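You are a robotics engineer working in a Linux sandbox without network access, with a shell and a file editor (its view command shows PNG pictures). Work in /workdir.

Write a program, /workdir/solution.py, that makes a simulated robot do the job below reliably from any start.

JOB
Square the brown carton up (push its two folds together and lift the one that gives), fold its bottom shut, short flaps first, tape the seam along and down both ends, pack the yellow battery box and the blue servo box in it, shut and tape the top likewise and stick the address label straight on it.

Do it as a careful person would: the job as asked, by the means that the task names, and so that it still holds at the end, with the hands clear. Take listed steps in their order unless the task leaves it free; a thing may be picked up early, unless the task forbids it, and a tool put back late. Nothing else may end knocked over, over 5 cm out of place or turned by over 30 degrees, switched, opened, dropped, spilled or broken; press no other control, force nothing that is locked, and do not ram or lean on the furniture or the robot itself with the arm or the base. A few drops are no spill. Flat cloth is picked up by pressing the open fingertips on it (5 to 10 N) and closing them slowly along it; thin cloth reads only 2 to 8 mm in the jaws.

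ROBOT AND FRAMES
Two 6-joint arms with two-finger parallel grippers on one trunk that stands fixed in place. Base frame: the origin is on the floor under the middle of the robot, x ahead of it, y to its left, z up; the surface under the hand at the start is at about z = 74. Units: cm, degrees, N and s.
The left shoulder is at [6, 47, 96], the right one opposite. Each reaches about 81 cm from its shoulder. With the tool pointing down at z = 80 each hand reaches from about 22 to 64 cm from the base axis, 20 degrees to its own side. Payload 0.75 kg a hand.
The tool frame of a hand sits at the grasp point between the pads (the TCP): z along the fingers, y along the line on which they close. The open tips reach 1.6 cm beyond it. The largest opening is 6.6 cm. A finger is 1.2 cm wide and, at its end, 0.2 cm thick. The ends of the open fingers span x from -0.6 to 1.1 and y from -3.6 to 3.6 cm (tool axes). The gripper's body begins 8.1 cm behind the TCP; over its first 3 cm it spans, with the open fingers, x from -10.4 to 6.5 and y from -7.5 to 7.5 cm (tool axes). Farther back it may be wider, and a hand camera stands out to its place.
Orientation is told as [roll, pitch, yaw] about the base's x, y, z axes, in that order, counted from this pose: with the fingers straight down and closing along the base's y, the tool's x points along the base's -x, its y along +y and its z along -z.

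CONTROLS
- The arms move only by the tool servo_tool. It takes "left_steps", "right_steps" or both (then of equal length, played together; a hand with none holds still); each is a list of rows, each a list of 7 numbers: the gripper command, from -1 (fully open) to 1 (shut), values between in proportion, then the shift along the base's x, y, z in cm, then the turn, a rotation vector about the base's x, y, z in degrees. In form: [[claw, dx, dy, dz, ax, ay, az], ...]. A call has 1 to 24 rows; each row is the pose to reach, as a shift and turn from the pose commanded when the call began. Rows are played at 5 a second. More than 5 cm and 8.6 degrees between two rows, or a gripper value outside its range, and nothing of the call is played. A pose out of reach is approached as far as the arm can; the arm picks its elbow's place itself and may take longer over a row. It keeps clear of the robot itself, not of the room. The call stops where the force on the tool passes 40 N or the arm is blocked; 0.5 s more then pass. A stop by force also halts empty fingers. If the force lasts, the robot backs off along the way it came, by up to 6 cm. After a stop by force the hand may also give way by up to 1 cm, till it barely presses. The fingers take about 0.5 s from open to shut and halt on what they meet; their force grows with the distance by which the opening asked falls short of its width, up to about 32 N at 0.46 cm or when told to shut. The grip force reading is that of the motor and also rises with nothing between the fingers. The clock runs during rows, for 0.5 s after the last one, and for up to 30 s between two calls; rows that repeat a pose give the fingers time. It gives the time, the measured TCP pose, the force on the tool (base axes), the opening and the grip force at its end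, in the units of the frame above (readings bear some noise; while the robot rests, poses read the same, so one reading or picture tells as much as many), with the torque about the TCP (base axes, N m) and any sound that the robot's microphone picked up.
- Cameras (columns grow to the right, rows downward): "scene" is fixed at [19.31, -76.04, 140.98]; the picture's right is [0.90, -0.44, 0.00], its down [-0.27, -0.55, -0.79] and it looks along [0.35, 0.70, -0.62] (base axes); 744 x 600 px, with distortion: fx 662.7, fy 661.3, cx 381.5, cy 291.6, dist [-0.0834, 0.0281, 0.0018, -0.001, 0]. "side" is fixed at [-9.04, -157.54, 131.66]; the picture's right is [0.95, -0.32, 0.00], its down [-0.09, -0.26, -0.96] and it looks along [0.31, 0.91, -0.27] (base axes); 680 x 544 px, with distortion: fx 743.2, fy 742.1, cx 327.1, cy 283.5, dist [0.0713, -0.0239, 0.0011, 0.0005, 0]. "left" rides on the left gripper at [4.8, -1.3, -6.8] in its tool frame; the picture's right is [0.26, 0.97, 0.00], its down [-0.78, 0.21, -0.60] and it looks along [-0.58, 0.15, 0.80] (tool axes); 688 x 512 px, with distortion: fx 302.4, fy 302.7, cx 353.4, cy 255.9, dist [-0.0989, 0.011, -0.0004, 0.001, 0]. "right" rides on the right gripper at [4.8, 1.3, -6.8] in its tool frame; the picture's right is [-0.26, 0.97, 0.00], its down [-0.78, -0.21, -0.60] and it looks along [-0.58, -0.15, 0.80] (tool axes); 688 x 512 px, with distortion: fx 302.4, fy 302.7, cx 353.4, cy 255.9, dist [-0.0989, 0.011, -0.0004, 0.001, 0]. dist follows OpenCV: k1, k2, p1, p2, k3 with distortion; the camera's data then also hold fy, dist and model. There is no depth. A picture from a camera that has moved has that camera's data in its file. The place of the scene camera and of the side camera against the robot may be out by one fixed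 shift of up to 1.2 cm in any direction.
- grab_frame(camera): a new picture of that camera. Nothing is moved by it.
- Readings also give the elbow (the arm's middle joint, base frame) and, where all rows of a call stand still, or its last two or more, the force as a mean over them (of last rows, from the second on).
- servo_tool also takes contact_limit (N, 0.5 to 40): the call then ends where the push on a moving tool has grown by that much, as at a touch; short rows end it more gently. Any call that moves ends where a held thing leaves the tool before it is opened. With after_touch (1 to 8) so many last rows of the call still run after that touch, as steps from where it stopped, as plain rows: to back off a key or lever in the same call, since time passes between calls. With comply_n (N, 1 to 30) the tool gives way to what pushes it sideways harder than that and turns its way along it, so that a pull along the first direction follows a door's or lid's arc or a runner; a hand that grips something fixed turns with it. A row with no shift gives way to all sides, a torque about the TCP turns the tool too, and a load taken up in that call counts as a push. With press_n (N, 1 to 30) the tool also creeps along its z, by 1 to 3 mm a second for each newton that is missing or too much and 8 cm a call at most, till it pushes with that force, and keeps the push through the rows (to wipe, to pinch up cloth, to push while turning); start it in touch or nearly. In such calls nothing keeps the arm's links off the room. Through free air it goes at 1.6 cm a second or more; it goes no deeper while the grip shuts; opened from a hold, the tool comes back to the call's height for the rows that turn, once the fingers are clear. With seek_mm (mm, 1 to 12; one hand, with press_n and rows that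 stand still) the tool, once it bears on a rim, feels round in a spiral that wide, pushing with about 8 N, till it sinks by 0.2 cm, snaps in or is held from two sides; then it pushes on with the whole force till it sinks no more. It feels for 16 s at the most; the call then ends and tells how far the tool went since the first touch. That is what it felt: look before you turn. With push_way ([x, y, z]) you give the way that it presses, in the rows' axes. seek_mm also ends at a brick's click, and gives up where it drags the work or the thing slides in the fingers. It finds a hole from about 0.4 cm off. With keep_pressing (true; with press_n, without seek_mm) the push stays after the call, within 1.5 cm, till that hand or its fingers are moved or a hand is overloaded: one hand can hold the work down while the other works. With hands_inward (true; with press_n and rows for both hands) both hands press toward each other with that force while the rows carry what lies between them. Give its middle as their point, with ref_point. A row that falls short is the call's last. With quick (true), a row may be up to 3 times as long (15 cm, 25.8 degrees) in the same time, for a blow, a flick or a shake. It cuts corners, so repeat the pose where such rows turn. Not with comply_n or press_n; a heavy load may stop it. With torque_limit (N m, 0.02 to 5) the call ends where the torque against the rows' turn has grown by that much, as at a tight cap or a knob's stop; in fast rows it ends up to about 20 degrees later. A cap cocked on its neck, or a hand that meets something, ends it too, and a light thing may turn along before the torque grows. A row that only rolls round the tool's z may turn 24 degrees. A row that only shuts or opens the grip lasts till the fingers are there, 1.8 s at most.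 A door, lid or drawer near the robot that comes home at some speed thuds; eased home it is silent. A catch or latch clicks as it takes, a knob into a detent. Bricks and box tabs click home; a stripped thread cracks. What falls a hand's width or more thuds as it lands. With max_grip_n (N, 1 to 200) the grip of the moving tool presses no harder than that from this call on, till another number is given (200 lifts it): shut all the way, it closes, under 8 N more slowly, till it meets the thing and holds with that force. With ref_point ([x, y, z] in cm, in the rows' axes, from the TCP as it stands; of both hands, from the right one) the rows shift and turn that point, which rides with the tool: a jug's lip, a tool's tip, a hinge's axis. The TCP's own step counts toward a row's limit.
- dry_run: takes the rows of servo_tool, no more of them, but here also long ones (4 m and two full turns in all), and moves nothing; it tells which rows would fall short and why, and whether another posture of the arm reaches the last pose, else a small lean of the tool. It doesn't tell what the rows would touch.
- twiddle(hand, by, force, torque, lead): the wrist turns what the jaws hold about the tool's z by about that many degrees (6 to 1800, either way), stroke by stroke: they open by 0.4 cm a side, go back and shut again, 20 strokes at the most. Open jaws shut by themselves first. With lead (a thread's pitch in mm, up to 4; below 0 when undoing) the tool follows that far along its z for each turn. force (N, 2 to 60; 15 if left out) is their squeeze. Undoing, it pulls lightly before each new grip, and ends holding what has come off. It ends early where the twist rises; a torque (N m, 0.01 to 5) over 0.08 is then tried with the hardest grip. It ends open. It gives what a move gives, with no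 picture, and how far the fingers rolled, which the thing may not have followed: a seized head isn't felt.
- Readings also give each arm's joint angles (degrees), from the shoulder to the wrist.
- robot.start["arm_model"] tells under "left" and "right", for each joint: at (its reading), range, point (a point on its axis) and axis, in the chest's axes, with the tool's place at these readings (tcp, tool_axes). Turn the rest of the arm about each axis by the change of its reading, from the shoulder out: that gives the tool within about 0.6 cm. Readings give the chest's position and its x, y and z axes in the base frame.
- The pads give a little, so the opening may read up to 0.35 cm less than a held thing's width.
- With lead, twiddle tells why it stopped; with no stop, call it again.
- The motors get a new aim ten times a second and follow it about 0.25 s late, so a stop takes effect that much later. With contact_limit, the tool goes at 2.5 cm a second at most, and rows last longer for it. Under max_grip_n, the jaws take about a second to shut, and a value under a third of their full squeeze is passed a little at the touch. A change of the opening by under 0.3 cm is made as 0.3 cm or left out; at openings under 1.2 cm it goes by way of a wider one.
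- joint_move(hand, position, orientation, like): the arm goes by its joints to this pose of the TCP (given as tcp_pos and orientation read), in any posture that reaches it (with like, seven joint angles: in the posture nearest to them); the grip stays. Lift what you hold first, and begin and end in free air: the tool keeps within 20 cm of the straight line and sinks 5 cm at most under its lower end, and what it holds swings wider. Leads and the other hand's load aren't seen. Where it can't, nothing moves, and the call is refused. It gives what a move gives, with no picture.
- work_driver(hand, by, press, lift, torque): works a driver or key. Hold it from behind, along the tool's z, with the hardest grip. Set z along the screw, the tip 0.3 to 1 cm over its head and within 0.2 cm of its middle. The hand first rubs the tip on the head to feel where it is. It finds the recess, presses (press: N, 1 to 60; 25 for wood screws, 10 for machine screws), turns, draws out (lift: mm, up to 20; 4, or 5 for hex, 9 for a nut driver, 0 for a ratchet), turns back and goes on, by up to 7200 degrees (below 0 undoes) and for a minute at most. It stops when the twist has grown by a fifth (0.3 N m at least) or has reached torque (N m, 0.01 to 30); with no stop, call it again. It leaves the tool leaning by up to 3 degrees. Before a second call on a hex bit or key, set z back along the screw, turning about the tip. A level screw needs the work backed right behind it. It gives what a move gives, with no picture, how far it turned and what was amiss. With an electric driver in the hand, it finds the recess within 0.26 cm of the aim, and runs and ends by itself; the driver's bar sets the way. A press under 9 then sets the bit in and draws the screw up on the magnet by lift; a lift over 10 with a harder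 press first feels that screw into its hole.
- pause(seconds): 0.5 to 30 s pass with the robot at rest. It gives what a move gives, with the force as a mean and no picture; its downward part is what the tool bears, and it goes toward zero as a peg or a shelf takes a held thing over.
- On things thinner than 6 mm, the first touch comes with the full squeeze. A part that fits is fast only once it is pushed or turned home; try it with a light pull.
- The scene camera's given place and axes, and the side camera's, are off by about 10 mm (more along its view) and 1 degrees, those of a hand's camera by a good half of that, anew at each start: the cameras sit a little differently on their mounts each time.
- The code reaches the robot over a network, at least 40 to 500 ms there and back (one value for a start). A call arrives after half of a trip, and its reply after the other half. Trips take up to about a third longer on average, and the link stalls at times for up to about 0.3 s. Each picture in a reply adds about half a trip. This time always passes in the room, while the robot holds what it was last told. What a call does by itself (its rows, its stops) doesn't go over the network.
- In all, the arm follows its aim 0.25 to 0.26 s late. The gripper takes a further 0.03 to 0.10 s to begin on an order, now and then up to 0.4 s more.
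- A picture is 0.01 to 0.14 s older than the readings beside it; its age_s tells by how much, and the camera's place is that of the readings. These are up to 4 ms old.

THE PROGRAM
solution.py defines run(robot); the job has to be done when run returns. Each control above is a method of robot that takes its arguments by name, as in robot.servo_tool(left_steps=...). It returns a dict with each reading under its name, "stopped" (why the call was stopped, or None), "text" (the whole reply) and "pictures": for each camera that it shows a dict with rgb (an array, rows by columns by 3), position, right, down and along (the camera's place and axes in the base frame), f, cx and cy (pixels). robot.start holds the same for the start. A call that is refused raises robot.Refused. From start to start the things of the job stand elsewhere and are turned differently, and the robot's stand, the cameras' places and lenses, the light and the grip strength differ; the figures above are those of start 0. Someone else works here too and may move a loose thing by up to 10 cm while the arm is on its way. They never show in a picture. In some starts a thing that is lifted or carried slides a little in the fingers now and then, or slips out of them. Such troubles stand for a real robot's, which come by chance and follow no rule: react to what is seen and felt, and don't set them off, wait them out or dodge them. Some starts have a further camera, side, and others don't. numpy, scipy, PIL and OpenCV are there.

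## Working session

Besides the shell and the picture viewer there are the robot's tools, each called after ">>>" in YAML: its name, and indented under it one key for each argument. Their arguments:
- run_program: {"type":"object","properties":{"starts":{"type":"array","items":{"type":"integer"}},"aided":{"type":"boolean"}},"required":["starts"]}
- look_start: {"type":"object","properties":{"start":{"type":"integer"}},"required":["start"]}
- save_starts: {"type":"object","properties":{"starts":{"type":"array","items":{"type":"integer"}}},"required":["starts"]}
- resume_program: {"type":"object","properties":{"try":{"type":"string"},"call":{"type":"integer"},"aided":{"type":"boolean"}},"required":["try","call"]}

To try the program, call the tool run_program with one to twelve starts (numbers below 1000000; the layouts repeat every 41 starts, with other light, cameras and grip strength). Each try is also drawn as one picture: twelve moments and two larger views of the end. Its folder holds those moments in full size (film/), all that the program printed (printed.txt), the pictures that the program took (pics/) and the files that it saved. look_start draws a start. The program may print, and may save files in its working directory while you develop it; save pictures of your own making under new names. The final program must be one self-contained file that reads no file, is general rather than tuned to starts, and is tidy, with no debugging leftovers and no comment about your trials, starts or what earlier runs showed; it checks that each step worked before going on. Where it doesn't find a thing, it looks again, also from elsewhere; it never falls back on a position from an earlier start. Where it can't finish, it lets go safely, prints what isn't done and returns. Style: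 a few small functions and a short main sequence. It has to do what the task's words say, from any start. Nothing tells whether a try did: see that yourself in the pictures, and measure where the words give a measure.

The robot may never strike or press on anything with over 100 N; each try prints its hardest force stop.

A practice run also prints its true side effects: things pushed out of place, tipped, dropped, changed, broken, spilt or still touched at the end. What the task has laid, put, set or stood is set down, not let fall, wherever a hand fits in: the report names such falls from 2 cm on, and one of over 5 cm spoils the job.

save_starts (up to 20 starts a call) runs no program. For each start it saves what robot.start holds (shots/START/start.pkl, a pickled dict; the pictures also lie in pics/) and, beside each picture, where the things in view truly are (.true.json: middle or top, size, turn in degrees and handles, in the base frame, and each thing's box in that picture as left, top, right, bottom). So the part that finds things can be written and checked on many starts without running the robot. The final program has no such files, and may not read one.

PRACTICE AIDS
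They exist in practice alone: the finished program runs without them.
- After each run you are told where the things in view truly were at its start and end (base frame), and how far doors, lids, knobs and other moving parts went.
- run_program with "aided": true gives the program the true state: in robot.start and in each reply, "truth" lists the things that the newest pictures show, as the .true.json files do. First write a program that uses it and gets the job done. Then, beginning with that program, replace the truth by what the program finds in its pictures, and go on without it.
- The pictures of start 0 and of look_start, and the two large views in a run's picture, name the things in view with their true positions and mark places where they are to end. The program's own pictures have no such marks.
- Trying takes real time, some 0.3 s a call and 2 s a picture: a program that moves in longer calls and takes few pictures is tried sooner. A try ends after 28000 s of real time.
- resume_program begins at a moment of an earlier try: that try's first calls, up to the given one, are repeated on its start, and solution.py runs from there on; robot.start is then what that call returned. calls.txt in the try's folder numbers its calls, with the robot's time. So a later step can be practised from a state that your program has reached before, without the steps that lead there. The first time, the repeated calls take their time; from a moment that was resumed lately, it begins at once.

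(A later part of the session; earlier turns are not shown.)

```bash
cd /workdir && for r in 124 128 131 137 144 145 148 153; do echo "=== $r"; cut -c1-190 runs/115_start$r/log.txt | awk '/aim\(-14.0 0.4/{p=1} p{print} /aim\(-14.0 0.0 -3.6/{p=0} /  tape /{print substr($0, index($0,"[np"))}' | grep -v "aim(-14.0" | sed -e 's/^\[[0-9]*\] *//' -e 's/hand([^)]*) //' -e 's/ q(.*C/ C/' -e 's/) [-0-9]* [0-9 ]*$/)/' -e 's/np.float64//g' -e 's/.*heard: /      /' ; done
```

```text
=== 124
aim(-11.5 0.8 -1.5) true(-11.3 1.1 -1.8) rot(2 0 -1) F(-8 8 -6) w 2.18 C(0.2 0.0) -0 90 -0 91 2
      rip
aim(-9.6 0.8 -1.5) true(-11.3 0.9 -3.3) rot(3 -2 -6) F(-12 9 -5) w 2.28 C(0.2 0.0) -0 90 -0 91 2
aim(-9.6 0.8 -2.0) true(-11.2 0.8 -3.6) rot(3 -2 -6) F(-6 1 -1) w 2.3 C(0.2 0.0) -0 90 -0 91 2
aim(-9.6 0.8 -3.6) true(-11.2 0.8 -5.2) rot(3 -2 -6) F(-5 1 -1) w 2.3 C(0.2 0.0) -0 90 -0 91 2
[(6.2), (4.7)]
      rip
aim(-11.5 0.8 -1.5) true(-11.5 0.2 -1.8) rot(5 -4 -2) F(-8 7 -8) w 2.18 C(0.2 0.1)
aim(-9.6 0.8 -1.5) true(-11.7 -1.0 -3.3) rot(9 -10 -7) F(-9 8 -8) w 2.28 C(0.2 0.1)
      rip
aim(-9.0 0.8 -1.5) true(-11.7 -1.5 -3.6) rot(10 -11 -8) F(-9 7 -8) w 2.31 C(0.2 0.1)
aim(-9.0 0.8 -2.0) true(-11.6 -1.7 -3.9) rot(10 -12 -8) F(-6 1 -1) w 2.33 C(0.2 0.1)
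aim(-9.0 0.8 -3.6) true(-11.8 -1.7 -5.6) rot(10 -13 -9) F(-5 1 -0) w 2.33 C(0.2 0.1)
[(4.5), (8.0)]
=== 128
aim(-11.5 0.8 -1.5) true(-11.6 0.6 -1.6) rot(2 -2 -0) F(-7 6 -6) w 2.17 C(-0.1 -0.1)
      rip
aim(-9.6 0.8 -1.5) true(-11.6 0.1 -3.1) rot(4 -4 -5) F(-9 5 -5) w 2.28 C(-0.1 -0.1)
aim(-9.6 0.8 -2.0) true(-11.5 0.2 -3.7) rot(4 -4 -6) F(-5 1 -2) w 2.29 C(-0.1 -0.1)
      rip
aim(-9.6 0.8 -3.6) true(-11.5 0.1 -5.2) rot(4 -4 -6) F(-6 0 -1) w 2.29 C(-0.1 -0.1)
[(6.5), (6.5)]
aim(-11.5 0.8 -1.5) true(-11.6 0.4 -1.5) rot(0 -1 -0) F(-9 5 -7) w 2.17 C(-0.0 -0.0)
      rip
aim(-9.6 0.8 -1.5) true(-11.6 -0.7 -3.0) rot(4 -6 -6) F(-9 5 -6) w 2.3 C(-0.0 -0.0)
aim(-9.6 0.8 -2.0) true(-11.7 -0.8 -3.9) rot(4 -6 -6) F(-5 -0 -0) w 2.3 C(-0.0 -0.0)
aim(-9.6 0.8 -3.6) true(-11.7 -0.9 -5.3) rot(5 -7 -6) F(-4 -0 -1) w 2.3 C(-0.0 -0.0)
aim(-17.5 -0.0 -1.0) true(-17.1 0.3 -1.0) rot(1 1 -2) F(2 1 -10) w 2.2 C(-0.0 -0.0)
      snap
aim(-17.5 -0.0 5.0) true(-17.7 0.2 5.1) rot(0 1 -2) F(-2 1 -9) w 2.18 C(-0.0 -0.0)
aim(-5.0 -20.0 8.0) true(-5.4 -19.8 8.5) rot(-0 0 -2) F(-0 3 -8) w 2.18 C(-0.0 -0.0)
   standing [ 35.84 -13.79 -20.12  93.    90.   101.89  90.    98.31] 0.95
seen btf=90 ftf=90 ltf=99 rtf=95 C(33.7 -20.7 78.7) 160 t90
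   tape [0.83 0.87 0.89 0.9  0.9  0.89 0.72 0.73 0.75 0.77 0.78 0.78 0.79 0.8  0.79 0.78 0.78 0.8  0.79 0.78 0.81 0.73 0.69 0.66 0.7  0.69 0.65] [(8.0), (8.0)]
[(8.0), (8.0)]
CKPT s11 call 925 time 2114.0
== 12 sticking the label on (t=2114)
   standing [ 35.87 -13.77 -19.66  92.91  90.   101.89  90.    98.31] 0.95
seen btf=90 ftf=90 ltf=99 rtf=95 C(33.7 -20.7 78.7) 160 t90
   stuck [ 4.38 -3.42] -0.0 0.76
   fits [ 55.48  -0.98 -88.14] 1.36 [1.36 1.36]
   seen label [ 55.48  -0.98 -88.14] err [ 0.14 -0.02] -0.1 z 81.5
   confirm [ 0.11 -0.02 -0.33] 1.13
shut L(51.7 -1.1 82.1) lag(-0.0 0.0 -0.3) F(2 -9 2) w 0.01 q(64 63 59 -90 62 23) label(55.4 -1.0 82.1) -88.0 t0 age 0 {'size': [7.6, 11.4, 0.0], 'foot_top_z': [81.5, 82.7]}
CKPT s11 call 952 time 2182.8
   standing [ 35.83 -13.76 -19.82  92.89  90.   101.89  90.    98.31] 1.0
seen L(-0.8 13.3 20.2) lag(0.1 -0.4 -0.2) F(2 -3 -3) btf=90 ftf=90 ltf=99 rtf=95 C(33.7 -20.7 78.7) 160 t90
   hang [-0.02  0.33  0.39 17.76] 0.93
laid L(32.2 -12.4 85.3) lag(0.0 -0.0 -0.3) F(1 -3 2) w 0.0 q(80 51 64 -66 54 2) label(35.6 -13.8 85.0) -110.0 t10 age 0 {'size': [7.6, 11.4, 0.0], 'foot_top_z': [83.4, 86.5]}
held L(32.1 -12.2 84.6) lag(0.1 -0.2 0.4) F(1 -2 -0) w 0.0 q(80 51 65 -66 53 2) label(35.5 -13.6 84.6) -110.0 t0 age 0 {'size': [7.6, 11.4, 0.0], 'foot_top_z': [83.4, 85.8]}
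out L(29.2 -11.2 87.6) lag(-0.1 -0.1 -0.3) F(1 -11 -4) w 1.0 q(84 45 70 -66 56 3) label(35.2 -13.5 83.6) -110.0 t0 age 0 {'size': [7.6, 11.4, 0.0], 'foot_top_z': [83.4, 83.8]}
   stuck [-0.66  0.14] -0.6 1.66
dab R(-0.7 0.3 9.5) lag(0.0 -0.1 -0.4) F(-0 1 17) btf=90 ftf=90 ltf=99 rtf=95 C(33.7 -20.5 78.7) 161 t90
dab R(-3.2 0.2 9.5) lag(0.0 -0.0 -0.4) F(1 -2 17) btf=90 ftf=90 ltf=99 rtf=95 C(33.7 -20.5 78.7) 161 t90
dab R(-5.3 0.3 9.5) lag(-0.1 -0.1 -0.4) F(1 -1 17) btf=90 ftf=90 ltf=99 rtf=95 C(33.7 -20.5 78.7) 161 t90
dab R(1.9 0.1 9.5) lag(-0.1 0.0 -0.4) F(-0 -2 17) btf=90 ftf=90 ltf=99 rtf=95 C(33.7 -20.5 78.7) 161 t90
dab R(4.1 0.1 9.5) lag(-0.1 -0.1 -0.4) F(-1 0 17) btf=90 ftf=90 ltf=99 rtf=95 C(33.7 -20.5 78.7) 161 t90
dab R(-0.6 0.3 9.6) lag(-0.1 -0.1 -0.5) F(1 1 16) btf=90 ftf=90 ltf=99 rtf=95 C(33.7 -20.5 78.7) 161 t90
dab R(-3.2 0.3 9.5) lag(-0.0 -0.1 -0.4) F(-0 -2 18) btf=90 ftf=90 ltf=99 rtf=95 C(33.7 -20.5 78.7) 161 t90
dab R(-5.4 0.3 9.5) lag(0.0 -0.1 -0.4) F(1 -2 17) btf=90 ftf=90 ltf=99 rtf=95 C(33.7 -20.5 78.7) 161 t90
dab R(1.9 0.2 9.6) lag(-0.1 -0.1 -0.5) F(-1 -2 15) btf=90 ftf=90 ltf=99 rtf=95 C(33.7 -20.5 78.7) 161 t90
dab R(4.2 0.1 9.5) lag(-0.1 0.0 -0.4) F(-1 -1 17) btf=90 ftf=90 ltf=99 rtf=95 C(33.7 -20.5 78.7) 161 t90
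CKPT s12 call 1009 time 2326.8
== 13 putting the tape gun back (t=2327)
   fits [ 45.67 -67.41  -1.05] 1.05 [1.05 1.05]
   seen gun [ 45.67 -67.41  -1.05] err [-0.06 -0.05] -0.0 z 76.9
   fits [ 45.67 -67.5   -1.31] 1.10 [1.09 1.1 ]
   fits [ 48.5  -52.69  -5.22] 1.05 [1.05 1.04]
   seen gun [ 48.5  -52.69  -5.22] err [ 0.07 -0.13] -0.2 z 76.9
CKPT s13 call 1028 time 2368.5
== 14 taking the hands away (t=2368)
CKPT s14 call 1033 time 2379.3
END
=== 131
      rip
aim(-11.5 0.8 -1.5) true(-11.7 0.4 -2.3) rot(-0 -2 -1) F(-8 8 -6) w 2.17 C(-0.1 0.2)
      rip
aim(-9.6 0.8 -1.5) true(-11.6 0.4 -3.5) rot(1 -3 -5) F(-12 7 -6) w 2.27 C(-0.1 0.2)
aim(-9.6 0.8 -2.0) true(-11.5 0.5 -3.9) rot(0 -3 -4) F(-5 1 0) w 2.27 C(-0.1 0.2)
      rip
aim(-9.6 0.8 -3.6) true(-11.6 0.5 -5.6) rot(1 -3 -5) F(-6 -0 -1) w 2.27 C(-0.1 0.2)
[(6.5), (6.5)]
aim(-11.5 0.8 -1.5) true(-11.7 0.5 -2.0) rot(0 -2 -1) F(-6 6 -7) w 2.17 C(-0.0 0.2)
      rip
aim(-9.6 0.8 -1.5) true(-11.7 0.7 -3.4) rot(0 -2 -5) F(-11 5 -7) w 2.27 C(-0.0 0.2)
aim(-9.6 0.8 -2.0) true(-11.5 0.6 -3.7) rot(-0 -2 -5) F(-7 -1 0) w 2.27 C(-0.0 0.2)
      rip, snap, rip
aim(-9.6 0.8 -3.6) true(-11.6 0.6 -5.3) rot(0 -2 -6) F(-8 1 -0) w 2.27 C(-0.0 0.2)
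aim(-17.5 -0.0 -1.0) true(-18.6 -0.0 -2.1) rot(-1 -1 -6) F(-1 1 -8) w 2.27 C(-0.0 0.2)
      snap
aim(-17.5 -0.0 5.0) true(-18.6 -0.0 4.4) rot(-1 -1 -5) F(-2 1 -8) w 2.27 C(-0.0 0.2)
aim(-5.0 -20.0 8.0) true(-6.5 -19.6 8.5) rot(-2 0 -5) F(1 1 -9) w 2.27 C(-0.0 0.2)
   standing [ 36.91 -11.94 -21.92  93.    90.   102.68  90.    97.99] 0.95
seen btf=90 ftf=90 ltf=100 rtf=95 C(34.7 -18.5 78.7) 159 t90
   tape [0.69 0.69 0.69 0.69 0.7  0.74 0.69 0.62 0.66 0.69 0.7  0.71 0.7  0.7  0.68 0.64 0.63 0.62 0.61 0.63 0.64 0.72 0.7  0.69 0.67 0.65 0.67] [(8.0), (8.0)]
[(8.0), (8.0)]
CKPT s11 call 923 time 1954.5
== 12 sticking the label on (t=1954)
   standing [ 36.94 -11.92 -21.8   92.81  90.   102.68  90.    97.99] 0.96
seen btf=90 ftf=90 ltf=100 rtf=95 C(34.7 -18.5 78.7) 159 t90
   stuck [ 4.38 -3.42] 0.3 0.71
   fits [ 56.06  14.07 -92.29] 1.31 [1.31 1.31]
   seen label [ 56.06  14.07 -92.29] err [ 0.17 -0.3 ] 0.0 z 81.5
   confirm [0.39 0.23 0.21] 0.87
shut L(52.6 14.5 82.3) lag(-0.0 -0.0 -0.5) F(-2 2 0) w 0.03 q(51 43 104 -119 53 61) label(56.0 14.4 82.2) -92.3 t2 age 0 {'size': [7.6, 11.4, 0.0], 'foot_top_z': [81.5, 82.8]}
CKPT s11 call 954 time 2033.2
   standing [ 36.89 -11.85 -21.78  92.79  90.   102.68  90.    97.99] 0.94
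seen L(-6.7 26.4 20.6) lag(0.0 -0.2 -0.6) F(2 -1 -2) btf=90 ftf=90 ltf=100 rtf=95 C(34.7 -18.5 78.7) 159 t90
   hang [-0.43 -0.04  0.71 16.96] 0.92
laid L(33.8 -10.1 84.7) lag(-0.0 -0.0 0.1) F(0 -3 2) w 0.03 q(78 46 74 -69 45 11) label(37.0 -11.7 84.7) -112.3 t3 age 0 {'size': [7.6, 11.4, 0.0], 'foot_top_z': [83.4, 85.9]}
held L(33.7 -10.1 84.5) lag(-0.0 -0.1 0.2) F(1 1 4) w 0.03 q(78 46 74 -70 45 11) label(36.9 -11.7 84.6) -112.3 t0 age 0 {'size': [7.6, 11.4, 0.0], 'foot_top_z': [83.4, 85.7]}
out L(30.9 -8.8 87.1) lag(-0.1 -0.0 -0.1) F(3 -11 -4) w 1.01 q(81 41 80 -68 48 12) label(36.6 -11.5 83.5) -112.3 t0 age 0 {'size': [7.6, 11.4, 0.0], 'foot_top_z': [83.4, 83.5]}
   stuck [-0.35  0.08] -1.0 1.5
dab R(-0.3 0.2 9.6) lag(-0.1 -0.1 -0.5) F(0 0 17) btf=90 ftf=91 ltf=100 rtf=95 C(34.7 -18.5 78.7) 159 t90
dab R(-2.8 0.1 9.6) lag(-0.0 0.0 -0.5) F(-0 -2 12) btf=90 ftf=91 ltf=100 rtf=95 C(34.7 -18.5 78.7) 159 t90
dab R(-4.9 0.1 9.6) lag(-0.1 0.0 -0.5) F(1 0 16) btf=90 ftf=91 ltf=100 rtf=95 C(34.7 -18.5 78.7) 159 t90
dab R(2.3 0.0 9.6) lag(-0.1 0.0 -0.5) F(-1 -3 11) btf=90 ftf=91 ltf=100 rtf=95 C(34.7 -18.5 78.7) 159 t90
dab R(4.6 -0.0 9.6) lag(-0.2 0.0 -0.5) F(-0 -1 17) btf=90 ftf=91 ltf=100 rtf=95 C(34.7 -18.5 78.7) 159 t90
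dab R(-0.3 0.2 9.6) lag(-0.0 -0.1 -0.5) F(-1 -2 10) btf=90 ftf=91 ltf=100 rtf=95 C(34.7 -18.5 78.7) 159 t90
dab R(-2.8 0.2 9.6) lag(-0.1 -0.1 -0.5) F(-0 -1 17) btf=90 ftf=91 ltf=100 rtf=95 C(34.7 -18.5 78.7) 159 t90
dab R(-5.0 0.2 9.6) lag(-0.1 0.0 -0.5) F(1 -1 13) btf=90 ftf=91 ltf=100 rtf=95 C(34.7 -18.4 78.7) 159 t90
dab R(2.3 0.1 9.6) lag(-0.1 -0.0 -0.5) F(-0 -2 16) btf=90 ftf=91 ltf=100 rtf=95 C(34.7 -18.4 78.7) 159 t90
dab R(4.5 0.0 9.6) lag(-0.1 -0.0 -0.5) F(-1 0 15) btf=90 ftf=91 ltf=100 rtf=95 C(34.7 -18.4 78.7) 159 t90
CKPT s12 call 1012 time 2176.6
== 13 putting the tape gun back (t=2177)
   fits [ 45.51 -58.75   1.5 ] 1.07 [1.07 1.07]
   seen gun [ 45.51 -58.75   1.5 ] err [ 0.14 -0.19] 0.8 z 76.9
   fits [ 45.32 -58.87   0.99] 1.18 [1.18 1.17]
   fits [ 41.45 -44.41   1.25] 1.11 [1.1  0.35 1.11 0.34]
   seen gun [ 41.45 -44.41   1.25] err [ 0.05 -0.1 ] 0.5 z 76.9
CKPT s13 call 1030 time 2214.7
== 14 taking the hands away (t=2215)
CKPT s14 call 1035 time 2224.8
END
=== 137
aim(-11.5 0.8 -1.5) true(-11.3 0.4 -1.9) rot(4 -2 -1) F(-7 8 -7) w 2.18 C(0.3 0.0)
aim(-9.6 0.8 -1.5) true(-11.4 0.0 -3.4) rot(7 -5 -6) F(-10 7 -7) w 2.21 C(0.3 0.0)
      rip
aim(-9.0 0.8 -1.5) true(-11.3 -0.1 -3.6) rot(7 -5 -6) F(-11 7 -7) w 2.23 C(0.3 0.0)
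aim(-9.0 0.8 -2.0) true(-11.3 -0.1 -3.9) rot(8 -5 -6) F(-7 0 0) w 2.23 C(0.3 0.0)
aim(-9.0 0.8 -3.6) true(-11.2 -0.2 -5.4) rot(8 -6 -6) F(-6 1 -0) w 2.23 C(0.3 0.0)
[(6.5), (6.7)]
aim(-11.5 0.8 -1.5) true(-11.3 -0.3 -1.6) rot(-0 -2 -1) F(-7 6 -7) w 2.16 C(0.2 -0.1)
      rip
aim(-9.6 0.8 -1.5) true(-11.3 -0.6 -2.8) rot(3 -4 -4) F(-11 6 -6) w 2.23 C(0.2 -0.1)
aim(-9.6 0.8 -2.0) true(-11.4 -0.7 -3.3) rot(3 -5 -5) F(-6 1 0) w 2.23 C(0.2 -0.1)
      rip
aim(-9.6 0.8 -3.6) true(-11.5 -0.9 -4.8) rot(3 -5 -5) F(-5 0 0) w 2.23 C(0.2 -0.1)
aim(-17.5 -0.0 -1.0) true(-17.6 -0.4 -1.5) rot(1 0 -3) F(1 0 -9) w 2.19 C(0.2 -0.1)
      snap
aim(-17.5 -0.0 5.0) true(-17.8 -0.6 4.8) rot(0 0 -3) F(-2 1 -8) w 2.19 C(0.2 -0.1)
aim(-5.0 -20.0 8.0) true(-5.4 -20.5 8.3) rot(-2 0 -2) F(1 2 -8) w 2.19 C(0.2 -0.1)
   standing [ 36.51 -12.55 -19.08  91.93  90.   102.47  90.   100.36] 0.84
seen btf=90 ftf=91 ltf=100 rtf=97 C(34.6 -19.3 78.7) 161 t90
   tape [0.83 0.82 0.86 0.86 0.83 0.87 0.66 0.69 0.74 0.76 0.76 0.78 0.77 0.77 0.76 0.73 0.72 0.74 0.75 0.73 0.78 0.69 0.69 0.67 0.68 0.68 0.67] [(8.0), (8.0)]
[(8.0), (8.0)]
CKPT s11 call 918 time 2006.8
== 12 sticking the label on (t=2007)
   standing [ 36.47 -12.57 -19.37  92.15  90.   102.47  90.   100.36] 0.82
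seen btf=90 ftf=91 ltf=100 rtf=97 C(34.6 -19.3 78.7) 161 t90
   stuck [ 1.59 -3.28] -0.5 0.61
   fits [ 60.79  16.64 -91.12] 1.21 [1.21 1.21]
   seen label [ 60.79  16.64 -91.12] err [ 0.   -0.04] 0.1 z 81.5
   confirm [-1.06  0.03 -0.1 ] 1.04
shut L(55.9 16.6 81.9) lag(-0.1 0.2 -0.1) F(-7 2 2) w 0.02 q(45 44 102 -121 54 62) label(60.9 16.6 81.9) -91.2 t0 age 0 {'size': [7.6, 11.4, 0.0], 'foot_top_z': [81.5, 82.3]}
CKPT s11 call 948 time 2089.5
   standing [ 36.46 -12.49 -18.79  91.73  90.   102.47  90.   100.36] 0.84
seen L(-3.1 30.5 20.3) lag(0.2 -0.2 -0.3) F(2 -2 -3) btf=90 ftf=91 ltf=100 rtf=97 C(34.6 -19.3 78.7) 161 t90
   hang [-0.15  1.38  0.99 16.11] 1.01
laid L(32.0 -10.8 85.9) lag(0.0 -0.0 -0.3) F(1 -3 2) w 0.0 q(79 47 70 -64 54 10) label(36.7 -12.5 84.8) -109.2 t6 age 0 {'size': [7.6, 11.4, 0.0], 'foot_top_z': [83.4, 86.1]}
held L(32.0 -10.7 85.5) lag(0.1 -0.1 0.1) F(2 -2 2) w 0.0 q(79 47 70 -64 54 10) label(36.6 -12.4 84.6) -109.2 t0 age 0 {'size': [7.6, 11.4, 0.0], 'foot_top_z': [83.4, 85.8]}
out L(29.0 -9.7 88.1) lag(0.0 -0.0 -0.1) F(3 -12 -3) w 1.0 q(82 42 75 -64 57 12) label(36.3 -12.3 83.5) -109.2 t0 age 0 {'size': [7.6, 11.4, 0.0], 'foot_top_z': [83.4, 83.5]}
   stuck [-0.47  0.19] -1.0 1.8
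dab R(-0.5 0.2 9.4) lag(0.0 -0.0 -0.6) F(-0 -1 18) btf=90 ftf=91 ltf=100 rtf=97 C(34.7 -19.2 78.7) 161 t90
dab R(-3.0 0.2 9.4) lag(0.0 0.0 -0.5) F(0 -0 15) btf=90 ftf=91 ltf=100 rtf=97 C(34.7 -19.2 78.7) 161 t90
dab R(-5.3 0.3 9.3) lag(0.2 -0.1 -0.5) F(2 -1 16) btf=90 ftf=91 ltf=100 rtf=97 C(34.7 -19.2 78.7) 161 t90
dab R(1.9 0.2 9.4) lag(0.1 -0.1 -0.6) F(-1 -1 16) btf=90 ftf=91 ltf=100 rtf=97 C(34.7 -19.2 78.7) 161 t90
dab R(4.2 0.2 9.4) lag(0.0 -0.1 -0.5) F(-1 -0 16) btf=90 ftf=91 ltf=100 rtf=97 C(34.7 -19.2 78.7) 161 t90
dab R(-0.5 0.1 9.4) lag(-0.0 0.1 -0.6) F(1 -1 16) btf=90 ftf=91 ltf=100 rtf=97 C(34.7 -19.2 78.7) 161 t90
dab R(-3.1 0.2 9.4) lag(0.2 0.1 -0.6) F(2 2 16) btf=90 ftf=91 ltf=100 rtf=97 C(34.7 -19.2 78.7) 161 t90
dab R(-5.1 0.2 9.3) lag(-0.0 0.1 -0.5) F(2 -0 15) btf=90 ftf=91 ltf=100 rtf=97 C(34.7 -19.2 78.7) 161 t90
dab R(2.1 0.1 9.4) lag(-0.1 0.1 -0.6) F(-1 -2 13) btf=90 ftf=91 ltf=100 rtf=97 C(34.7 -19.2 78.7) 161 t90
dab R(4.3 0.0 9.4) lag(-0.1 0.1 -0.6) F(0 -1 16) btf=90 ftf=91 ltf=100 rtf=97 C(34.8 -19.2 78.7) 161 t90
CKPT s12 call 1008 time 2241.7
== 13 putting the tape gun back (t=2242)
   fits [ 45.13 -58.32   0.17] 1.03 [1.03 0.42 1.02 0.39]
   seen gun [ 45.13 -58.32   0.17] err [-0.33  0.05] 0.3 z 76.9
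   fits [ 45.17 -58.45  -0.2 ] 1.12 [1.12 1.1 ]
   fits [ 45.32 -39.16   4.42] 1.00 [1. 1.]
   seen gun [ 45.32 -39.16   4.42] err [-0.2   0.11] -0.4 z 76.9
CKPT s13 call 1026 time 2281.1
== 14 taking the hands away (t=2281)
CKPT s14 call 1031 time 2292.1
END
=== 144
aim(-11.5 0.8 -1.5) true(-11.5 0.3 -1.7) rot(1 -2 1) F(-7 7 -7) w 2.16 C(-0.1 0.1)
      rip
aim(-9.6 0.8 -1.5) true(-11.6 0.5 -3.2) rot(3 -3 -4) F(-11 7 -6) w 2.24 C(-0.1 0.1)
aim(-9.6 0.8 -2.0) true(-11.5 0.4 -3.6) rot(2 -3 -4) F(-6 -1 -0) w 2.24 C(-0.1 0.1)
      rip
aim(-9.6 0.8 -3.6) true(-11.6 0.3 -5.4) rot(3 -3 -4) F(-6 0 -0) w 2.28 C(-0.1 0.1)
[(6.5), (6.2)]
aim(-11.5 0.8 -1.5) true(-11.6 -0.0 -1.7) rot(-0 -2 1) F(-8 6 -8) w 2.16 C(0.0 0.0)
      rip
aim(-9.6 0.8 -1.5) true(-11.6 -0.4 -3.0) rot(2 -5 -4) F(-11 7 -7) w 2.26 C(0.0 0.0)
aim(-9.6 0.8 -2.0) true(-11.7 -0.6 -3.5) rot(2 -6 -4) F(-6 -0 -0) w 2.26 C(0.0 0.0)
      rip, snap, rip
aim(-9.6 0.8 -3.6) true(-11.6 -0.6 -5.0) rot(2 -6 -4) F(-8 -1 -0) w 2.28 C(0.0 0.0)
aim(-17.5 -0.0 -1.0) true(-18.2 -0.5 -1.8) rot(-0 -2 -4) F(-1 0 -9) w 2.26 C(0.0 0.0)
      snap
aim(-17.5 0.0 5.0) true(-18.4 -0.4 4.6) rot(-0 -2 -3) F(-1 1 -9) w 2.24 C(0.0 0.0)
aim(-5.0 -20.0 8.0) true(-5.7 -20.0 8.7) rot(-1 -0 -3) F(1 3 -8) w 2.24 C(0.0 0.0)
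   standing [ 36.92 -12.11 -20.86  92.51  90.    98.78  90.   102.8 ] 0.86
seen btf=91 ftf=90 ltf=95 rtf=99 C(34.7 -18.9 78.7) 160 t90
   tape [0.85 0.84 0.83 0.85 0.84 0.86 0.64 0.66 0.69 0.71 0.72 0.72 0.71 0.68 0.67 0.67 0.63 0.63 0.64 0.64 0.64 0.77 0.71 0.68 0.68 0.67 0.61] [(8.0), (8.0)]
[(8.0), (8.0)]
CKPT s11 call 914 time 2084.7
== 12 sticking the label on (t=2085)
   standing [ 36.92 -12.11 -20.79  92.57  90.    98.78  90.   102.8 ] 0.85
seen btf=91 ftf=90 ltf=95 rtf=99 C(34.7 -18.9 78.7) 160 t90
< truncated lines 222-323 >
...C(31.1 -15.9 78.7) 126 t90
      box (1.0 2.0 5.5) -35 3 age 0
   fits [ 37.85 -10.46  35.27] 1.46 [1.46 1.46]
   packed at [ -0.03   1.64 -74.  ] [ 37.85 -10.46  35.27]
CKPT s9 call 744 time 1511.6
== 10 folding the short top flaps (t=1512)
   standing [ 36.46 -11.36 -54.49  91.97   1.13   2.33   1.52   1.54] 0.86
seen C(31.1 -15.9 78.7) 126 t90
near L(-4.6 0.4 9.2) lag(-0.5 -0.4 -1.1) F(14 -1 2) R(9.9 0.4 12.8) lag(0.3 -0.4 -0.2) F(-0 -5 -2) rtf=101 C(31.2 -15.6 78.9) 126 t90
over L(-9.8 1.5 15.9) lag(0.0 -0.0 -0.1) F(-4 1 -2) R(9.9 0.5 12.8) lag(0.3 -0.5 -0.2) F(0 -3 -2) rtf=52 C(31.3 -15.5 78.9) 125 t90
down L(-9.6 1.6 6.4) lag(-0.4 -0.1 -0.3) F(-9 3 6) R(9.9 0.5 12.8) lag(0.2 -0.5 -0.2) F(0 -2 -3) rtf=119 C(31.3 -15.5 78.9) 125 t90
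    ![769] stopped in row 2 (left hand): the held thing left the tool; the commanded pose is now the  stopped in row 2 (left hand): the held thing left the tool; the commanded pose is now th
    ![770] stopped in row 1 (left hand): the held thing left the tool; the commanded pose is now the  stopped in row 1 (left hand): the held thing left the tool; the commanded pose is now th
    ![771] stopped in row 2 (left hand): the held thing left the tool; the commanded pose is now the  stopped in row 2 (left hand): the held thing left the tool; the commanded pose is now th
    ![772] stopped in row 3 (left hand): the held thing left the tool; the commanded pose is now the  stopped in row 3 (left hand): the held thing left the tool; the commanded pose is now th
closed 0.82 L(-9.9 1.9 6.1) lag(0.0 -0.0 -0.0) F(13 -3 -4) R(10.3 0.4 12.7) lag(-0.1 -0.4 -0.1) F(-0 4 -0) rtf=170 C(31.5 -15.5 78.8) 124 t90
far L(-8.2 1.5 7.8) lag(-0.1 -0.0 -0.9) F(-8 0 1) R(4.7 0.3 8.3) lag(0.4 -0.3 -0.2) F(-3 4 6) ltf=118 rtf=103 C(31.5 -15.5 78.7) 124 t90
over L(-8.1 1.5 7.7) lag(-0.2 0.0 -0.8) F(-6 0 2) R(9.7 1.5 15.8) lag(0.0 -0.0 -0.0) F(2 10 -1) ltf=60 rtf=103 C(31.5 -15.6 78.7) 124 t90
down L(-8.1 1.5 7.7) lag(-0.2 -0.0 -0.8) F(-4 1 2) R(9.8 1.6 6.3) lag(0.2 -0.1 -0.2) F(-0 3 6) ltf=124 rtf=104 C(31.5 -15.6 78.7) 124 t90
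    ![786] stopped in row 2 (right hand): the held thing left the tool; the commanded pose is now the stopped in row 2 (right hand): the held thing left the tool; the commanded pose is now t
    ![787] stopped in row 2 (right hand): the held thing left the tool; the commanded pose is now the stopped in row 2 (right hand): the held thing left the tool; the commanded pose is now t
closed 0.78 L(-8.1 1.5 7.7) lag(-0.2 -0.0 -0.8) F(-4 1 -0) R(10.0 1.3 5.9) lag(-0.0 0.0 -0.0) F(-0 6 -5) ltf=171 rtf=104 C(31.3 -15.6 78.8) 124 t90
off L(-8.9 1.2 20.3) lag(-0.4 0.3 -1.8) F(-2 0 -4) R(9.3 1.7 19.4) lag(-0.0 -0.2 -0.9) F(0 -2 -6) ltf=99 rtf=101 C(31.4 -15.7 78.7) 124 t90
CKPT s9 call 795 time 1604.5
   standing [ 36.98 -11.38 -55.91  92.43   2.51 102.6    1.45 104.52] 0.96
seen ltf=99 rtf=101 C(31.4 -15.7 78.7) 124 t90
CKPT s10 call 807 time 1634.5
== 11 shutting and taping the top (t=1634)
   standing [ 36.97 -11.36 -55.87  92.45   2.47 102.26   1.89 104.43] 0.94
seen ltf=99 rtf=101 C(31.4 -15.7 78.7) 124 t90
turned R(4.6 -6.2 13.3) lag(-0.0 0.1 0.1) F(-1 1 2) ltf=99 rtf=101 C(34.6 -18.6 78.7) 160 t90
   standing [ 36.47 -11.79 -19.94  92.73   2.78 102.26   0.82 104.7 ] 0.99
seen ltf=99 rtf=101 C(34.6 -18.6 78.7) 160 t90
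L folded L(-3.9 5.1 6.9) lag(-0.9 0.1 -1.3) F(2 3 10) R(0.4 -7.0 13.3) lag(-0.1 0.0 0.1) F(-0 -1 7) btf=90 ftf=3 ltf=99 rtf=101 C(34.6 -18.7 78.7) 161 t90
R folds L(-4.0 5.1 6.8) lag(-0.9 0.1 -1.2) F(-0 5 11) R(-4.2 -2.5 9.9) lag(-0.0 -0.3 -0.8) F(-3 -8 16) btf=91 ftf=91 ltf=99 rtf=101 C(34.6 -18.7 78.7) 161 t90
L across L(-4.0 -2.0 9.4) lag(-0.5 0.7 -3.1) F(-7 5 18) R(-4.2 -2.5 9.9) lag(-0.0 -0.3 -0.8) F(-0 -6 15) btf=89 ftf=91 ltf=101 rtf=101 C(34.6 -18.7 78.7) 161 t90
   standing [ 36.38 -11.8  -19.18  92.71  90.02 102.26  89.64 104.7 ] 1.02
seen L(-3.9 -2.1 9.4) lag(-0.6 0.8 -3.1) F(-2 2 16) btf=89 ftf=91 ltf=102 rtf=101 C(34.6 -18.7 78.7) 161 t90
CKPT s10 call 867 time 1770.4
   fits [ 45.68 -58.69  -1.16] 0.85 [0.85 0.85]
   seen gun [ 45.68 -58.69  -1.16] err [-0.27 -0.03] -1.4 z 76.9
   fits [ 45.64 -58.69  -0.77] 0.95 [0.94 0.95]
   seat [47.34 -2.81  0.14  0.16  0.12] 1.02
      rip
aim(8.4 -0.0 -4.5) true(12.0 -0.4 -3.9) rot(-1 0 4) F(11 9 -4) w 2.22 C(0.2 0.0)
aim(8.1 0.0 -3.5) true(11.9 -0.4 -3.1) rot(-0 0 5) F(6 1 -12) w 2.22 C(0.2 0.0)
      rip
aim(8.1 0.0 -1.5) true(11.9 -0.3 -1.1) rot(-1 0 5) F(6 -0 -11) w 2.26 C(0.2 0.0)
aim(8.4 -0.0 0.3) true(10.8 0.0 0.6) rot(1 0 4) F(2 -0 -8) w 2.26 C(0.2 0.0)
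aim(9.4 -0.0 1.6) true(10.2 0.0 1.4) rot(1 0 1) F(-6 -8 -7) w 2.18 C(0.2 0.0)
aim(8.4 -0.0 1.2) true(8.8 0.2 1.1) rot(1 0 1) F(6 9 -2) w 2.15 C(0.2 0.0)
      rip
aim(8.4 -0.0 -1.0) true(9.0 0.5 0.8) rot(2 -3 -1) F(4 4 15) w 2.15 C(0.2 0.0)
      rip, rip, rip
aim(0.5 -0.0 -1.0) true(1.4 0.1 0.8) rot(1 -2 -0) F(4 6 4) w 2.15 C(0.2 0.0)
L aside aim(0.5 -0.0 -1.0) true(1.3 -0.0 0.8) rot(2 -2 -0) F(2 5 4) w 2.15 C(0.2 0.0)
      rip
aim(-5.0 -0.0 -0.8) true(-3.7 -0.1 0.8) rot(3 -3 0) F(3 7 2) w 2.15 C(0.2 0.0)
      rip
aim(-11.0 -0.0 -0.8) true(-9.7 -0.2 0.8) rot(2 -2 0) F(3 -5 -1) w 2.15 C(0.2 0.0)
aim(-12.5 0.0 0.7) true(-12.0 -0.7 1.3) rot(1 -2 -0) F(2 -2 -9) w 2.15 C(0.2 0.0)
aim(-13.5 -0.0 0.7) true(-13.0 -0.9 0.9) rot(2 -2 0) F(3 -8 -6) w 2.15 C(0.2 0.0)
aim(-11.5 0.8 -1.5) true(-11.5 0.1 -1.7) rot(2 -2 -1) F(-8 6 -7) w 2.15 C(0.2 0.0)
      rip
aim(-9.6 0.8 -1.5) true(-11.4 -0.9 -3.1) rot(4 -7 -5) F(-10 7 -8) w 2.26 C(0.2 0.0)
aim(-9.6 0.8 -2.0) true(-11.6 -0.8 -3.8) rot(6 -7 -6) F(-5 1 -0) w 2.26 C(0.2 0.0)
      snap, rip
aim(-9.6 0.8 -3.6) true(-11.5 -1.2 -5.2) rot(6 -8 -6) F(-5 1 -1) w 2.26 C(0.2 0.0)
[(8.0), (8.0)]
=== 148
aim(-11.5 0.8 -1.5) true(-11.4 0.6 -1.5) rot(1 -1 -1) F(-8 8 -6) w 2.17 C(0.0 -0.2) 0 90 -0 91 2
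      rip
aim(-9.6 0.8 -1.5) true(-11.4 0.9 -2.8) rot(1 -1 -4) F(-11 7 -5) w 2.23 C(0.0 -0.2) 0 90 -0 91 2
aim(-9.6 0.8 -2.0) true(-11.4 0.9 -3.2) rot(0 -1 -4) F(-5 2 -0) w 2.24 C(0.0 -0.2) 0 90 -0 91 2
      rip
aim(-9.6 0.8 -3.6) true(-11.5 0.9 -4.9) rot(0 -1 -5) F(-6 0 -1) w 2.26 C(0.0 -0.2) 0 90 -0 91 2
aim(-17.5 0.0 -1.0) true(-18.4 -0.1 -1.7) rot(0 -1 -5) F(-1 0 -8) w 2.26 C(0.0 -0.2) 0 90 -0 91 2
      snap
aim(-17.5 -0.0 5.0) true(-18.5 0.2 4.9) rot(-1 0 -5) F(-1 1 -7) w 2.23 C(0.0 -0.2) 0 90 -0 91 2
aim(-5.0 -20.0 8.0) true(-5.7 -19.6 8.5) rot(-1 1 -3) F(0 2 -9) w 2.21 C(0.0 -0.2) 0 90 -0 91 2
   standing [ 36.67 -11.89 -20.57  87.49  90.   103.99  90.   105.92] 0.83
seen bbf=90 fbf=90 ftf=1 lbf=97 lw=87 rbf=97 C(34.0 -18.6 85.6) -20 t90
   tape [-0.    0.02  0.66  0.69  0.69  0.71  0.77  0.78  0.8   0.81  0.82  0.82  0.82  0.83  0.82  0.84  0.83  0.83  0.83  0.84  0.83  0.63  0.61  0.65  0.69  0.62  0.  ] [(6.5), 
[(6.5), 
CKPT s6 call 528 time 1069.3
== 7 turning the carton over (t=1069)
   standing [ 36.84 -11.95 -20.54  87.74  90.   103.99  90.   105.92] 0.86
seen bbf=90 fbf=90 ftf=1 lbf=97 lw=87 rbf=97 C(34.0 -18.6 85.6) -20 t90
(10.2 7.2 8.0 0.0) l lag(-0.1 -0.1 -0.4) rot(0 1 0) F7 C (3.3 0.1 11.6) ends (20.5 0.0 0.0) sides (0.6 14.4 0.0)
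(10.2 7.0 8.0 0.0) l lag(-0.3 -0.5 -0.3) rot(0 1 -0) F9 C (3.4 0.2 11.6) ends (20.4 -0.1 0.0) sides (0.7 14.3 0.0)
(10.2 6.7 8.0 0.0) l lag(-0.5 -0.9 -0.4) rot(0 1 -0) F13 C (3.6 0.3 11.6) ends (20.3 -0.2 0.0) sides (0.8 14.4 0.0)
(14.0 6.7 0.0 0.0) l lag(-0.8 -0.7 0.2) rot(-1 1 -1) F8 C (3.9 -0.1 15.1) ends (20.4 -0.3 -0.2) sides (0.9 14.3 -0.4)
(9.0 6.7 0.0 180.0) l lag(-0.8 -0.7 0.0) rot(-1 0 -1) F14 C (-2.2 0.0 7.7) ends (-20.4 0.4 0.0) sides (-0.3 14.3 0.4)
(6.2 6.7 10.0 180.0) l lag(-0.6 -0.6 0.1) rot(-1 1 0) F17 C (-2.3 0.1 4.9) ends (-20.3 0.2 0.0) sides (-0.4 14.3 0.4)
(7.2 10.0 25.0 180.0) l lag(-0.0 -0.1 -0.2) rot(-1 1 0) F-6 C (-2.4 0.1 4.7) ends (-20.4 0.1 0.0) sides (-0.5 14.4 0.0)
(25.0 13.0 25.0 180.0) l lag(-0.1 -0.1 -0.4) rot(-1 1 1) F-2 C (-2.4 0.1 4.7) ends (-20.4 0.1 0.0) sides (-0.5 14.4 0.0)
   standing [ 32.56 -14.88  -0.65  92.88   1.71   4.12   0.81   3.91] 0.78
seen C(33.0 -22.1 78.7) 180 t90
turned R(-1.7 -1.3 13.3) lag(0.0 0.1 0.1) F(1 1 3) ftf=-1 C(31.0 -16.1 78.8) 124 t90
   standing [ 36.58 -11.8  -56.51  92.58   1.55   1.15   1.88   2.82] 0.78
seen ftf=-1 C(31.0 -16.1 78.7) 124 t90
CKPT s7 call 591 time 1202.2
== 8 packing the yellow box (t=1202)
   standing [ 36.59 -11.82 -55.97  92.23   0.78   4.05   1.79   2.47] 0.73
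seen ftf=-1 C(31.0 -16.1 78.7) 124 t90
   fits [ 48.01 -43.55  19.41] 1.73 [1.73 0.31 1.73 0.42]
   seen yellow [ 48.01 -43.55  19.41] err [-0.36  0.02] -0.4 z 75.7
   fits [ 47.72 -43.6   19.28] 1.11 [1.11 1.1 ]
   slip [ 0.74  0.03 -0.36  0.4 ] 1.56
down R(0.1 3.2 3.1) lag(-0.1 0.0 -0.5) F(-0 2 1) ftf=-1 C(31.0 -16.1 78.7) 124 t90
      box (0.5 0.9 3.0) -35 1 age 0
   fits [ 37.41 -11.1   34.25] 1.78 [1.78 0.56 1.78 0.56]
   packed at [ -0.14   1.09 -74.  ] [ 37.41 -11.1   34.25]
CKPT s8 call 624 time 1272.3
== 9 packing the blue box (t=1272)
   standing [ 36.56 -11.61 -55.9   93.41   0.21   2.19   2.05   1.39] 0.87
seen ftf=-1 C(31.0 -16.1 78.7) 124 t90
   fits [ 35.14 -43.66  82.48] 1.65 [1.65 1.65]
   seen blue [ 35.14 -43.66  82.48] err [-0.33  0.06] -0.3 z 75.4
   fits [ 35.22 -43.8   83.09] 1.00 [1. 1.]
   slip [ 0.21  0.02 -0.22 -1.56] 1.53
down R(0.3 3.2 5.4) lag(-0.3 -0.0 -0.2) F(-0 1 3) ftf=-1 C(31.0 -16.1 78.7) 124 t90
      box (1.0 1.6 5.8) -35 0 age 0
   fits [ 38.22 -10.72  33.98] 1.53 [1.53 1.53]
   packed at [  0.2    1.88 -74.  ] [ 38.22 -10.72  33.98]
CKPT s9 call 656 time 1338.8
== 10 folding the short top flaps (t=1339)
   standing [ 36.53 -11.62 -55.87  93.34   0.06   1.98   2.19   1.52] 0.87
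seen ftf=-1 C(31.0 -16.1 78.7) 124 t90
near L(-4.5 0.2 9.5) lag(-0.6 -0.2 -1.4) F(15 -1 3) R(10.5 0.0 12.5) lag(-0.3 -0.0 0.1) F(1 -2 6) ftf=-1 rtf=100 C(31.1 -16.2 78.7) 125 t90
over L(-9.7 1.4 15.7) lag(-0.0 0.1 0.1) F(11 -1 -2) R(10.5 0.1 12.5) lag(-0.3 -0.1 0.1) F(2 0 7) ftf=-1 rtf=51 C(31.1 -16.2 78.7) 125 t90
down L(-9.5 1.4 6.8) lag(-0.5 0.1 -0.7) F(-10 1 5) R(10.5 0.1 12.5) lag(-0.3 -0.1 0.1) F(2 1 6) ftf=-1 rtf=118 C(31.1 -16.1 78.7) 125 t90
    ![678] stopped in row 4 (left hand): the held thing left the tool; the commanded pose is now the  stopped in row 4 (left hand): the held thing left the tool; the commanded pose is now th
closed 0.91 L(-9.6 1.7 6.7) lag(0.1 -0.1 -0.1) F(0 1 -6) R(10.5 0.0 12.5) lag(-0.3 -0.0 0.1) F(0 -3 -2) ftf=-1 rtf=166 C(31.2 -16.0 78.8) 124 t90
far L(-8.1 1.4 7.9) lag(-0.2 0.1 -1.0) F(-7 1 0) R(4.7 0.2 9.0) lag(0.4 -0.2 -0.9) F(-5 3 8) ftf=-1 ltf=104 rtf=102 C(31.1 -15.7 78.7) 124 t90
over L(-8.1 1.4 7.9) lag(-0.2 0.1 -1.0) F(-6 0 2) R(9.9 1.5 15.9) lag(-0.1 -0.0 -0.1) F(-0 2 4) ftf=-1 ltf=53 rtf=102 C(31.1 -15.7 78.7) 124 t90
down L(-8.1 1.5 7.9) lag(-0.2 0.0 -1.0) F(-6 -0 2) R(9.8 1.6 6.6) lag(0.2 -0.1 -0.4) F(-0 1 7) ftf=-1 ltf=119 rtf=103 C(31.1 -15.7 78.7) 124 t90
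closed 0.89 L(-8.1 1.5 7.8) lag(-0.2 0.0 -0.9) F(-4 0 1) R(10.0 1.4 6.2) lag(-0.0 0.1 -0.1) F(0 -1 5) ftf=-1 ltf=167 rtf=104 C(31.1 -15.8 78.7) 123 t90
off L(-8.9 1.5 19.6) lag(-0.4 0.0 -1.2) F(2 0 -3) R(9.3 1.4 18.4) lag(-0.0 0.1 0.0) F(-0 -0 -5) ftf=-1 ltf=92 rtf=94 C(31.1 -15.8 78.7) 123 t90
CKPT s9 call 699 time 1426.3
   standing [ 36.8  -11.54 -57.09  92.48   0.41  96.57   2.27  99.59] 1.0
seen R(-8.7 -9.1 24.0) lag(-0.0 -0.0 0.1) F(8 -5 -1) ftf=-1 ltf=92 rtf=94 C(31.1 -15.8 78.7) 123 t90
CKPT s10 call 711 time 1458.0
== 11 shutting and taping the top (t=1458)
   standing [ 36.81 -11.57 -57.03  92.31   0.62  96.5    2.45  98.65] 0.99
seen R(-8.7 -9.1 24.1) lag(0.0 -0.0 0.0) F(6 -4 -0) ftf=-1 ltf=92 rtf=94 C(31.1 -15.8 78.7) 123 t90
turned R(4.6 -6.1 13.3) lag(0.1 0.3 0.0) F(-0 -3 7) ftf=-2 ltf=92 rtf=94 C(34.4 -18.7 78.7) 159 t90
   standing [ 36.64 -12.   -21.83  93.6    2.21  93.93   0.62  97.82] 0.87
seen ftf=-1 ltf=92 rtf=94 C(34.4 -18.7 78.7) 159 t90
L folded L(-4.3 4.7 7.0) lag(-0.7 0.4 -1.3) F(1 1 10) R(0.4 -7.2 13.2) lag(-0.0 0.2 0.2) F(2 1 0) btf=90 ftf=2 ltf=92 rtf=94 C(34.2 -18.9 78.7) 159 t90
R folds L(-4.2 4.7 7.0) lag(-0.7 0.4 -1.3) F(-1 1 11) R(-4.0 -2.4 9.9) lag(-0.1 -0.4 -0.8) F(-3 -4 12) btf=90 ftf=90 ltf=92 rtf=94 C(34.2 -18.9 78.7) 159 t90
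L across L(-3.5 -2.0 9.6) lag(-1.0 0.7 -3.3) F(-5 4 17) R(-4.0 -2.4 9.9) lag(-0.1 -0.4 -0.8) F(0 -1 11) btf=89 ftf=90 ltf=93 rtf=94 C(34.2 -18.9 78.7) 159 t90
   standing [ 36.44 -12.07 -21.25  92.77  91.27  93.93  90.87  97.82] 0.92
seen L(-3.5 -2.2 9.6) lag(-1.0 0.9 -3.3) F(-1 1 18) btf=89 ftf=90 ltf=93 rtf=94 C(34.2 -18.9 78.7) 159 t90
CKPT s10 call 771 time 1603.8
   fits [ 45.68 -59.01   0.34] 1.09 [1.08 1.09]
   seen gun [ 45.68 -59.01   0.34] err [-0.14  0.15] 0.6 z 76.9
   fits [ 45.7  -59.12  -0.06] 1.08 [1.08 1.08]
   seat [49.47 -0.29  0.31  0.06 -0.17] 1.04
      rip
aim(8.4 0.0 -4.5) true(11.8 -0.5 -3.9) rot(-1 0 4) F(12 9 -4) w 2.23 C(0.0 -0.1)
aim(8.1 0.0 -3.5) true(11.6 -0.6 -3.0) rot(-1 0 5) F(7 1 -11) w 2.26 C(0.0 -0.1)
      rip
aim(8.1 0.0 -1.5) true(11.7 -0.6 -1.1) rot(-0 0 5) F(7 1 -11) w 2.26 C(0.0 -0.1)
aim(8.4 0.0 0.3) true(10.1 -0.2 0.8) rot(0 0 3) F(3 2 -6) w 2.26 C(0.0 -0.1)
aim(9.4 0.0 1.6) true(9.6 -0.1 1.8) rot(-0 0 0) F(-5 -7 -7) w 2.17 C(0.0 -0.1)
aim(8.4 0.0 1.2) true(8.7 0.0 1.1) rot(2 0 1) F(7 8 -2) w 2.17 C(0.0 -0.1)
      rip
aim(8.4 0.0 -1.0) true(8.9 0.4 0.9) rot(2 -3 0) F(1 2 10) w 2.17 C(0.0 -0.1)
      rip, rip, rip
aim(0.5 0.0 -1.0) true(1.2 0.0 0.8) rot(1 -2 -0) F(4 7 5) w 2.17 C(0.0 -0.1)
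L aside aim(0.5 0.0 -1.0) true(1.1 -0.1 0.8) rot(0 -2 -0) F(3 4 4) w 2.17 C(0.0 -0.1)
      rip
aim(-5.0 0.0 -0.8) true(-4.2 -0.3 0.9) rot(1 -2 0) F(1 8 3) w 2.17 C(0.0 -0.1)
      rip
aim(-11.0 0.0 -0.8) true(-10.5 -0.5 0.6) rot(-0 -3 -0) F(1 -5 0) w 2.17 C(0.0 -0.1)
aim(-12.5 0.0 0.7) true(-12.1 -1.0 1.2) rot(-1 -2 -0) F(1 0 -10) w 2.17 C(0.0 -0.1)
aim(-13.5 0.0 0.7) true(-13.3 -0.8 1.2) rot(1 -2 -0) F(3 -7 -5) w 2.17 C(0.0 -0.1)
aim(-11.5 0.8 -1.5) true(-11.5 -0.1 -1.6) rot(0 -2 -1) F(-6 6 -8) w 2.17 C(0.0 -0.1)
      rip
aim(-9.6 0.8 -1.5) true(-11.4 0.2 -3.0) rot(1 -2 -5) F(-12 5 -7) w 2.27 C(0.0 -0.1)
aim(-9.6 0.8 -2.0) true(-11.6 0.1 -3.4) rot(1 -3 -6) F(-5 -0 -1) w 2.27 C(0.0 -0.1)
      rip, snap, rip
aim(-9.6 0.8 -3.6) true(-11.5 0.2 -5.0) rot(0 -3 -6) F(-6 1 -1) w 2.29 C(0.0 -0.1)
[(8.0), (8.0)]
=== 153
aim(-11.5 0.8 -1.5) true(-11.8 0.9 -1.5) rot(0 -2 0) F(-8 7 -6) w 2.18 C(-0.3 0.3) 2 90 -0 91 1
      rip
aim(-9.6 0.8 -1.5) true(-11.8 0.9 -3.2) rot(2 -2 -6) F(-11 6 -6) w 2.31 C(-0.3 0.3) 2 90 -0 91 1
aim(-9.6 0.8 -2.0) true(-11.7 0.9 -3.7) rot(1 -2 -6) F(-8 -0 -0) w 2.31 C(-0.3 0.3) 2 90 -0 91 1
      rip
aim(-9.6 0.8 -3.6) true(-11.8 0.8 -5.4) rot(2 -3 -6) F(-8 1 -1) w 2.31 C(-0.3 0.3) 2 90 -0 91 1
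[(4.5), 
aim(-11.5 0.8 -1.5) true(-11.7 0.3 -1.8) rot(-1 -2 -1) F(-9 7 -7) w 2.18 C(0.0 0.1)
      rip
aim(-9.6 0.8 -1.5) true(-11.5 0.6 -3.4) rot(-0 -2 -5) F(-12 4 -6) w 2.31 C(0.1 0.2)
aim(-9.6 0.8 -2.0) true(-11.5 0.5 -3.9) rot(-1 -2 -6) F(-7 -0 -0) w 2.31 C(0.1 0.2)
      rip, snap, rip
aim(-9.6 0.8 -3.6) true(-11.3 0.6 -5.2) rot(-1 -2 -5) F(-7 0 -1) w 2.31 C(0.1 0.2)
[(8.0), (8.0)]
```

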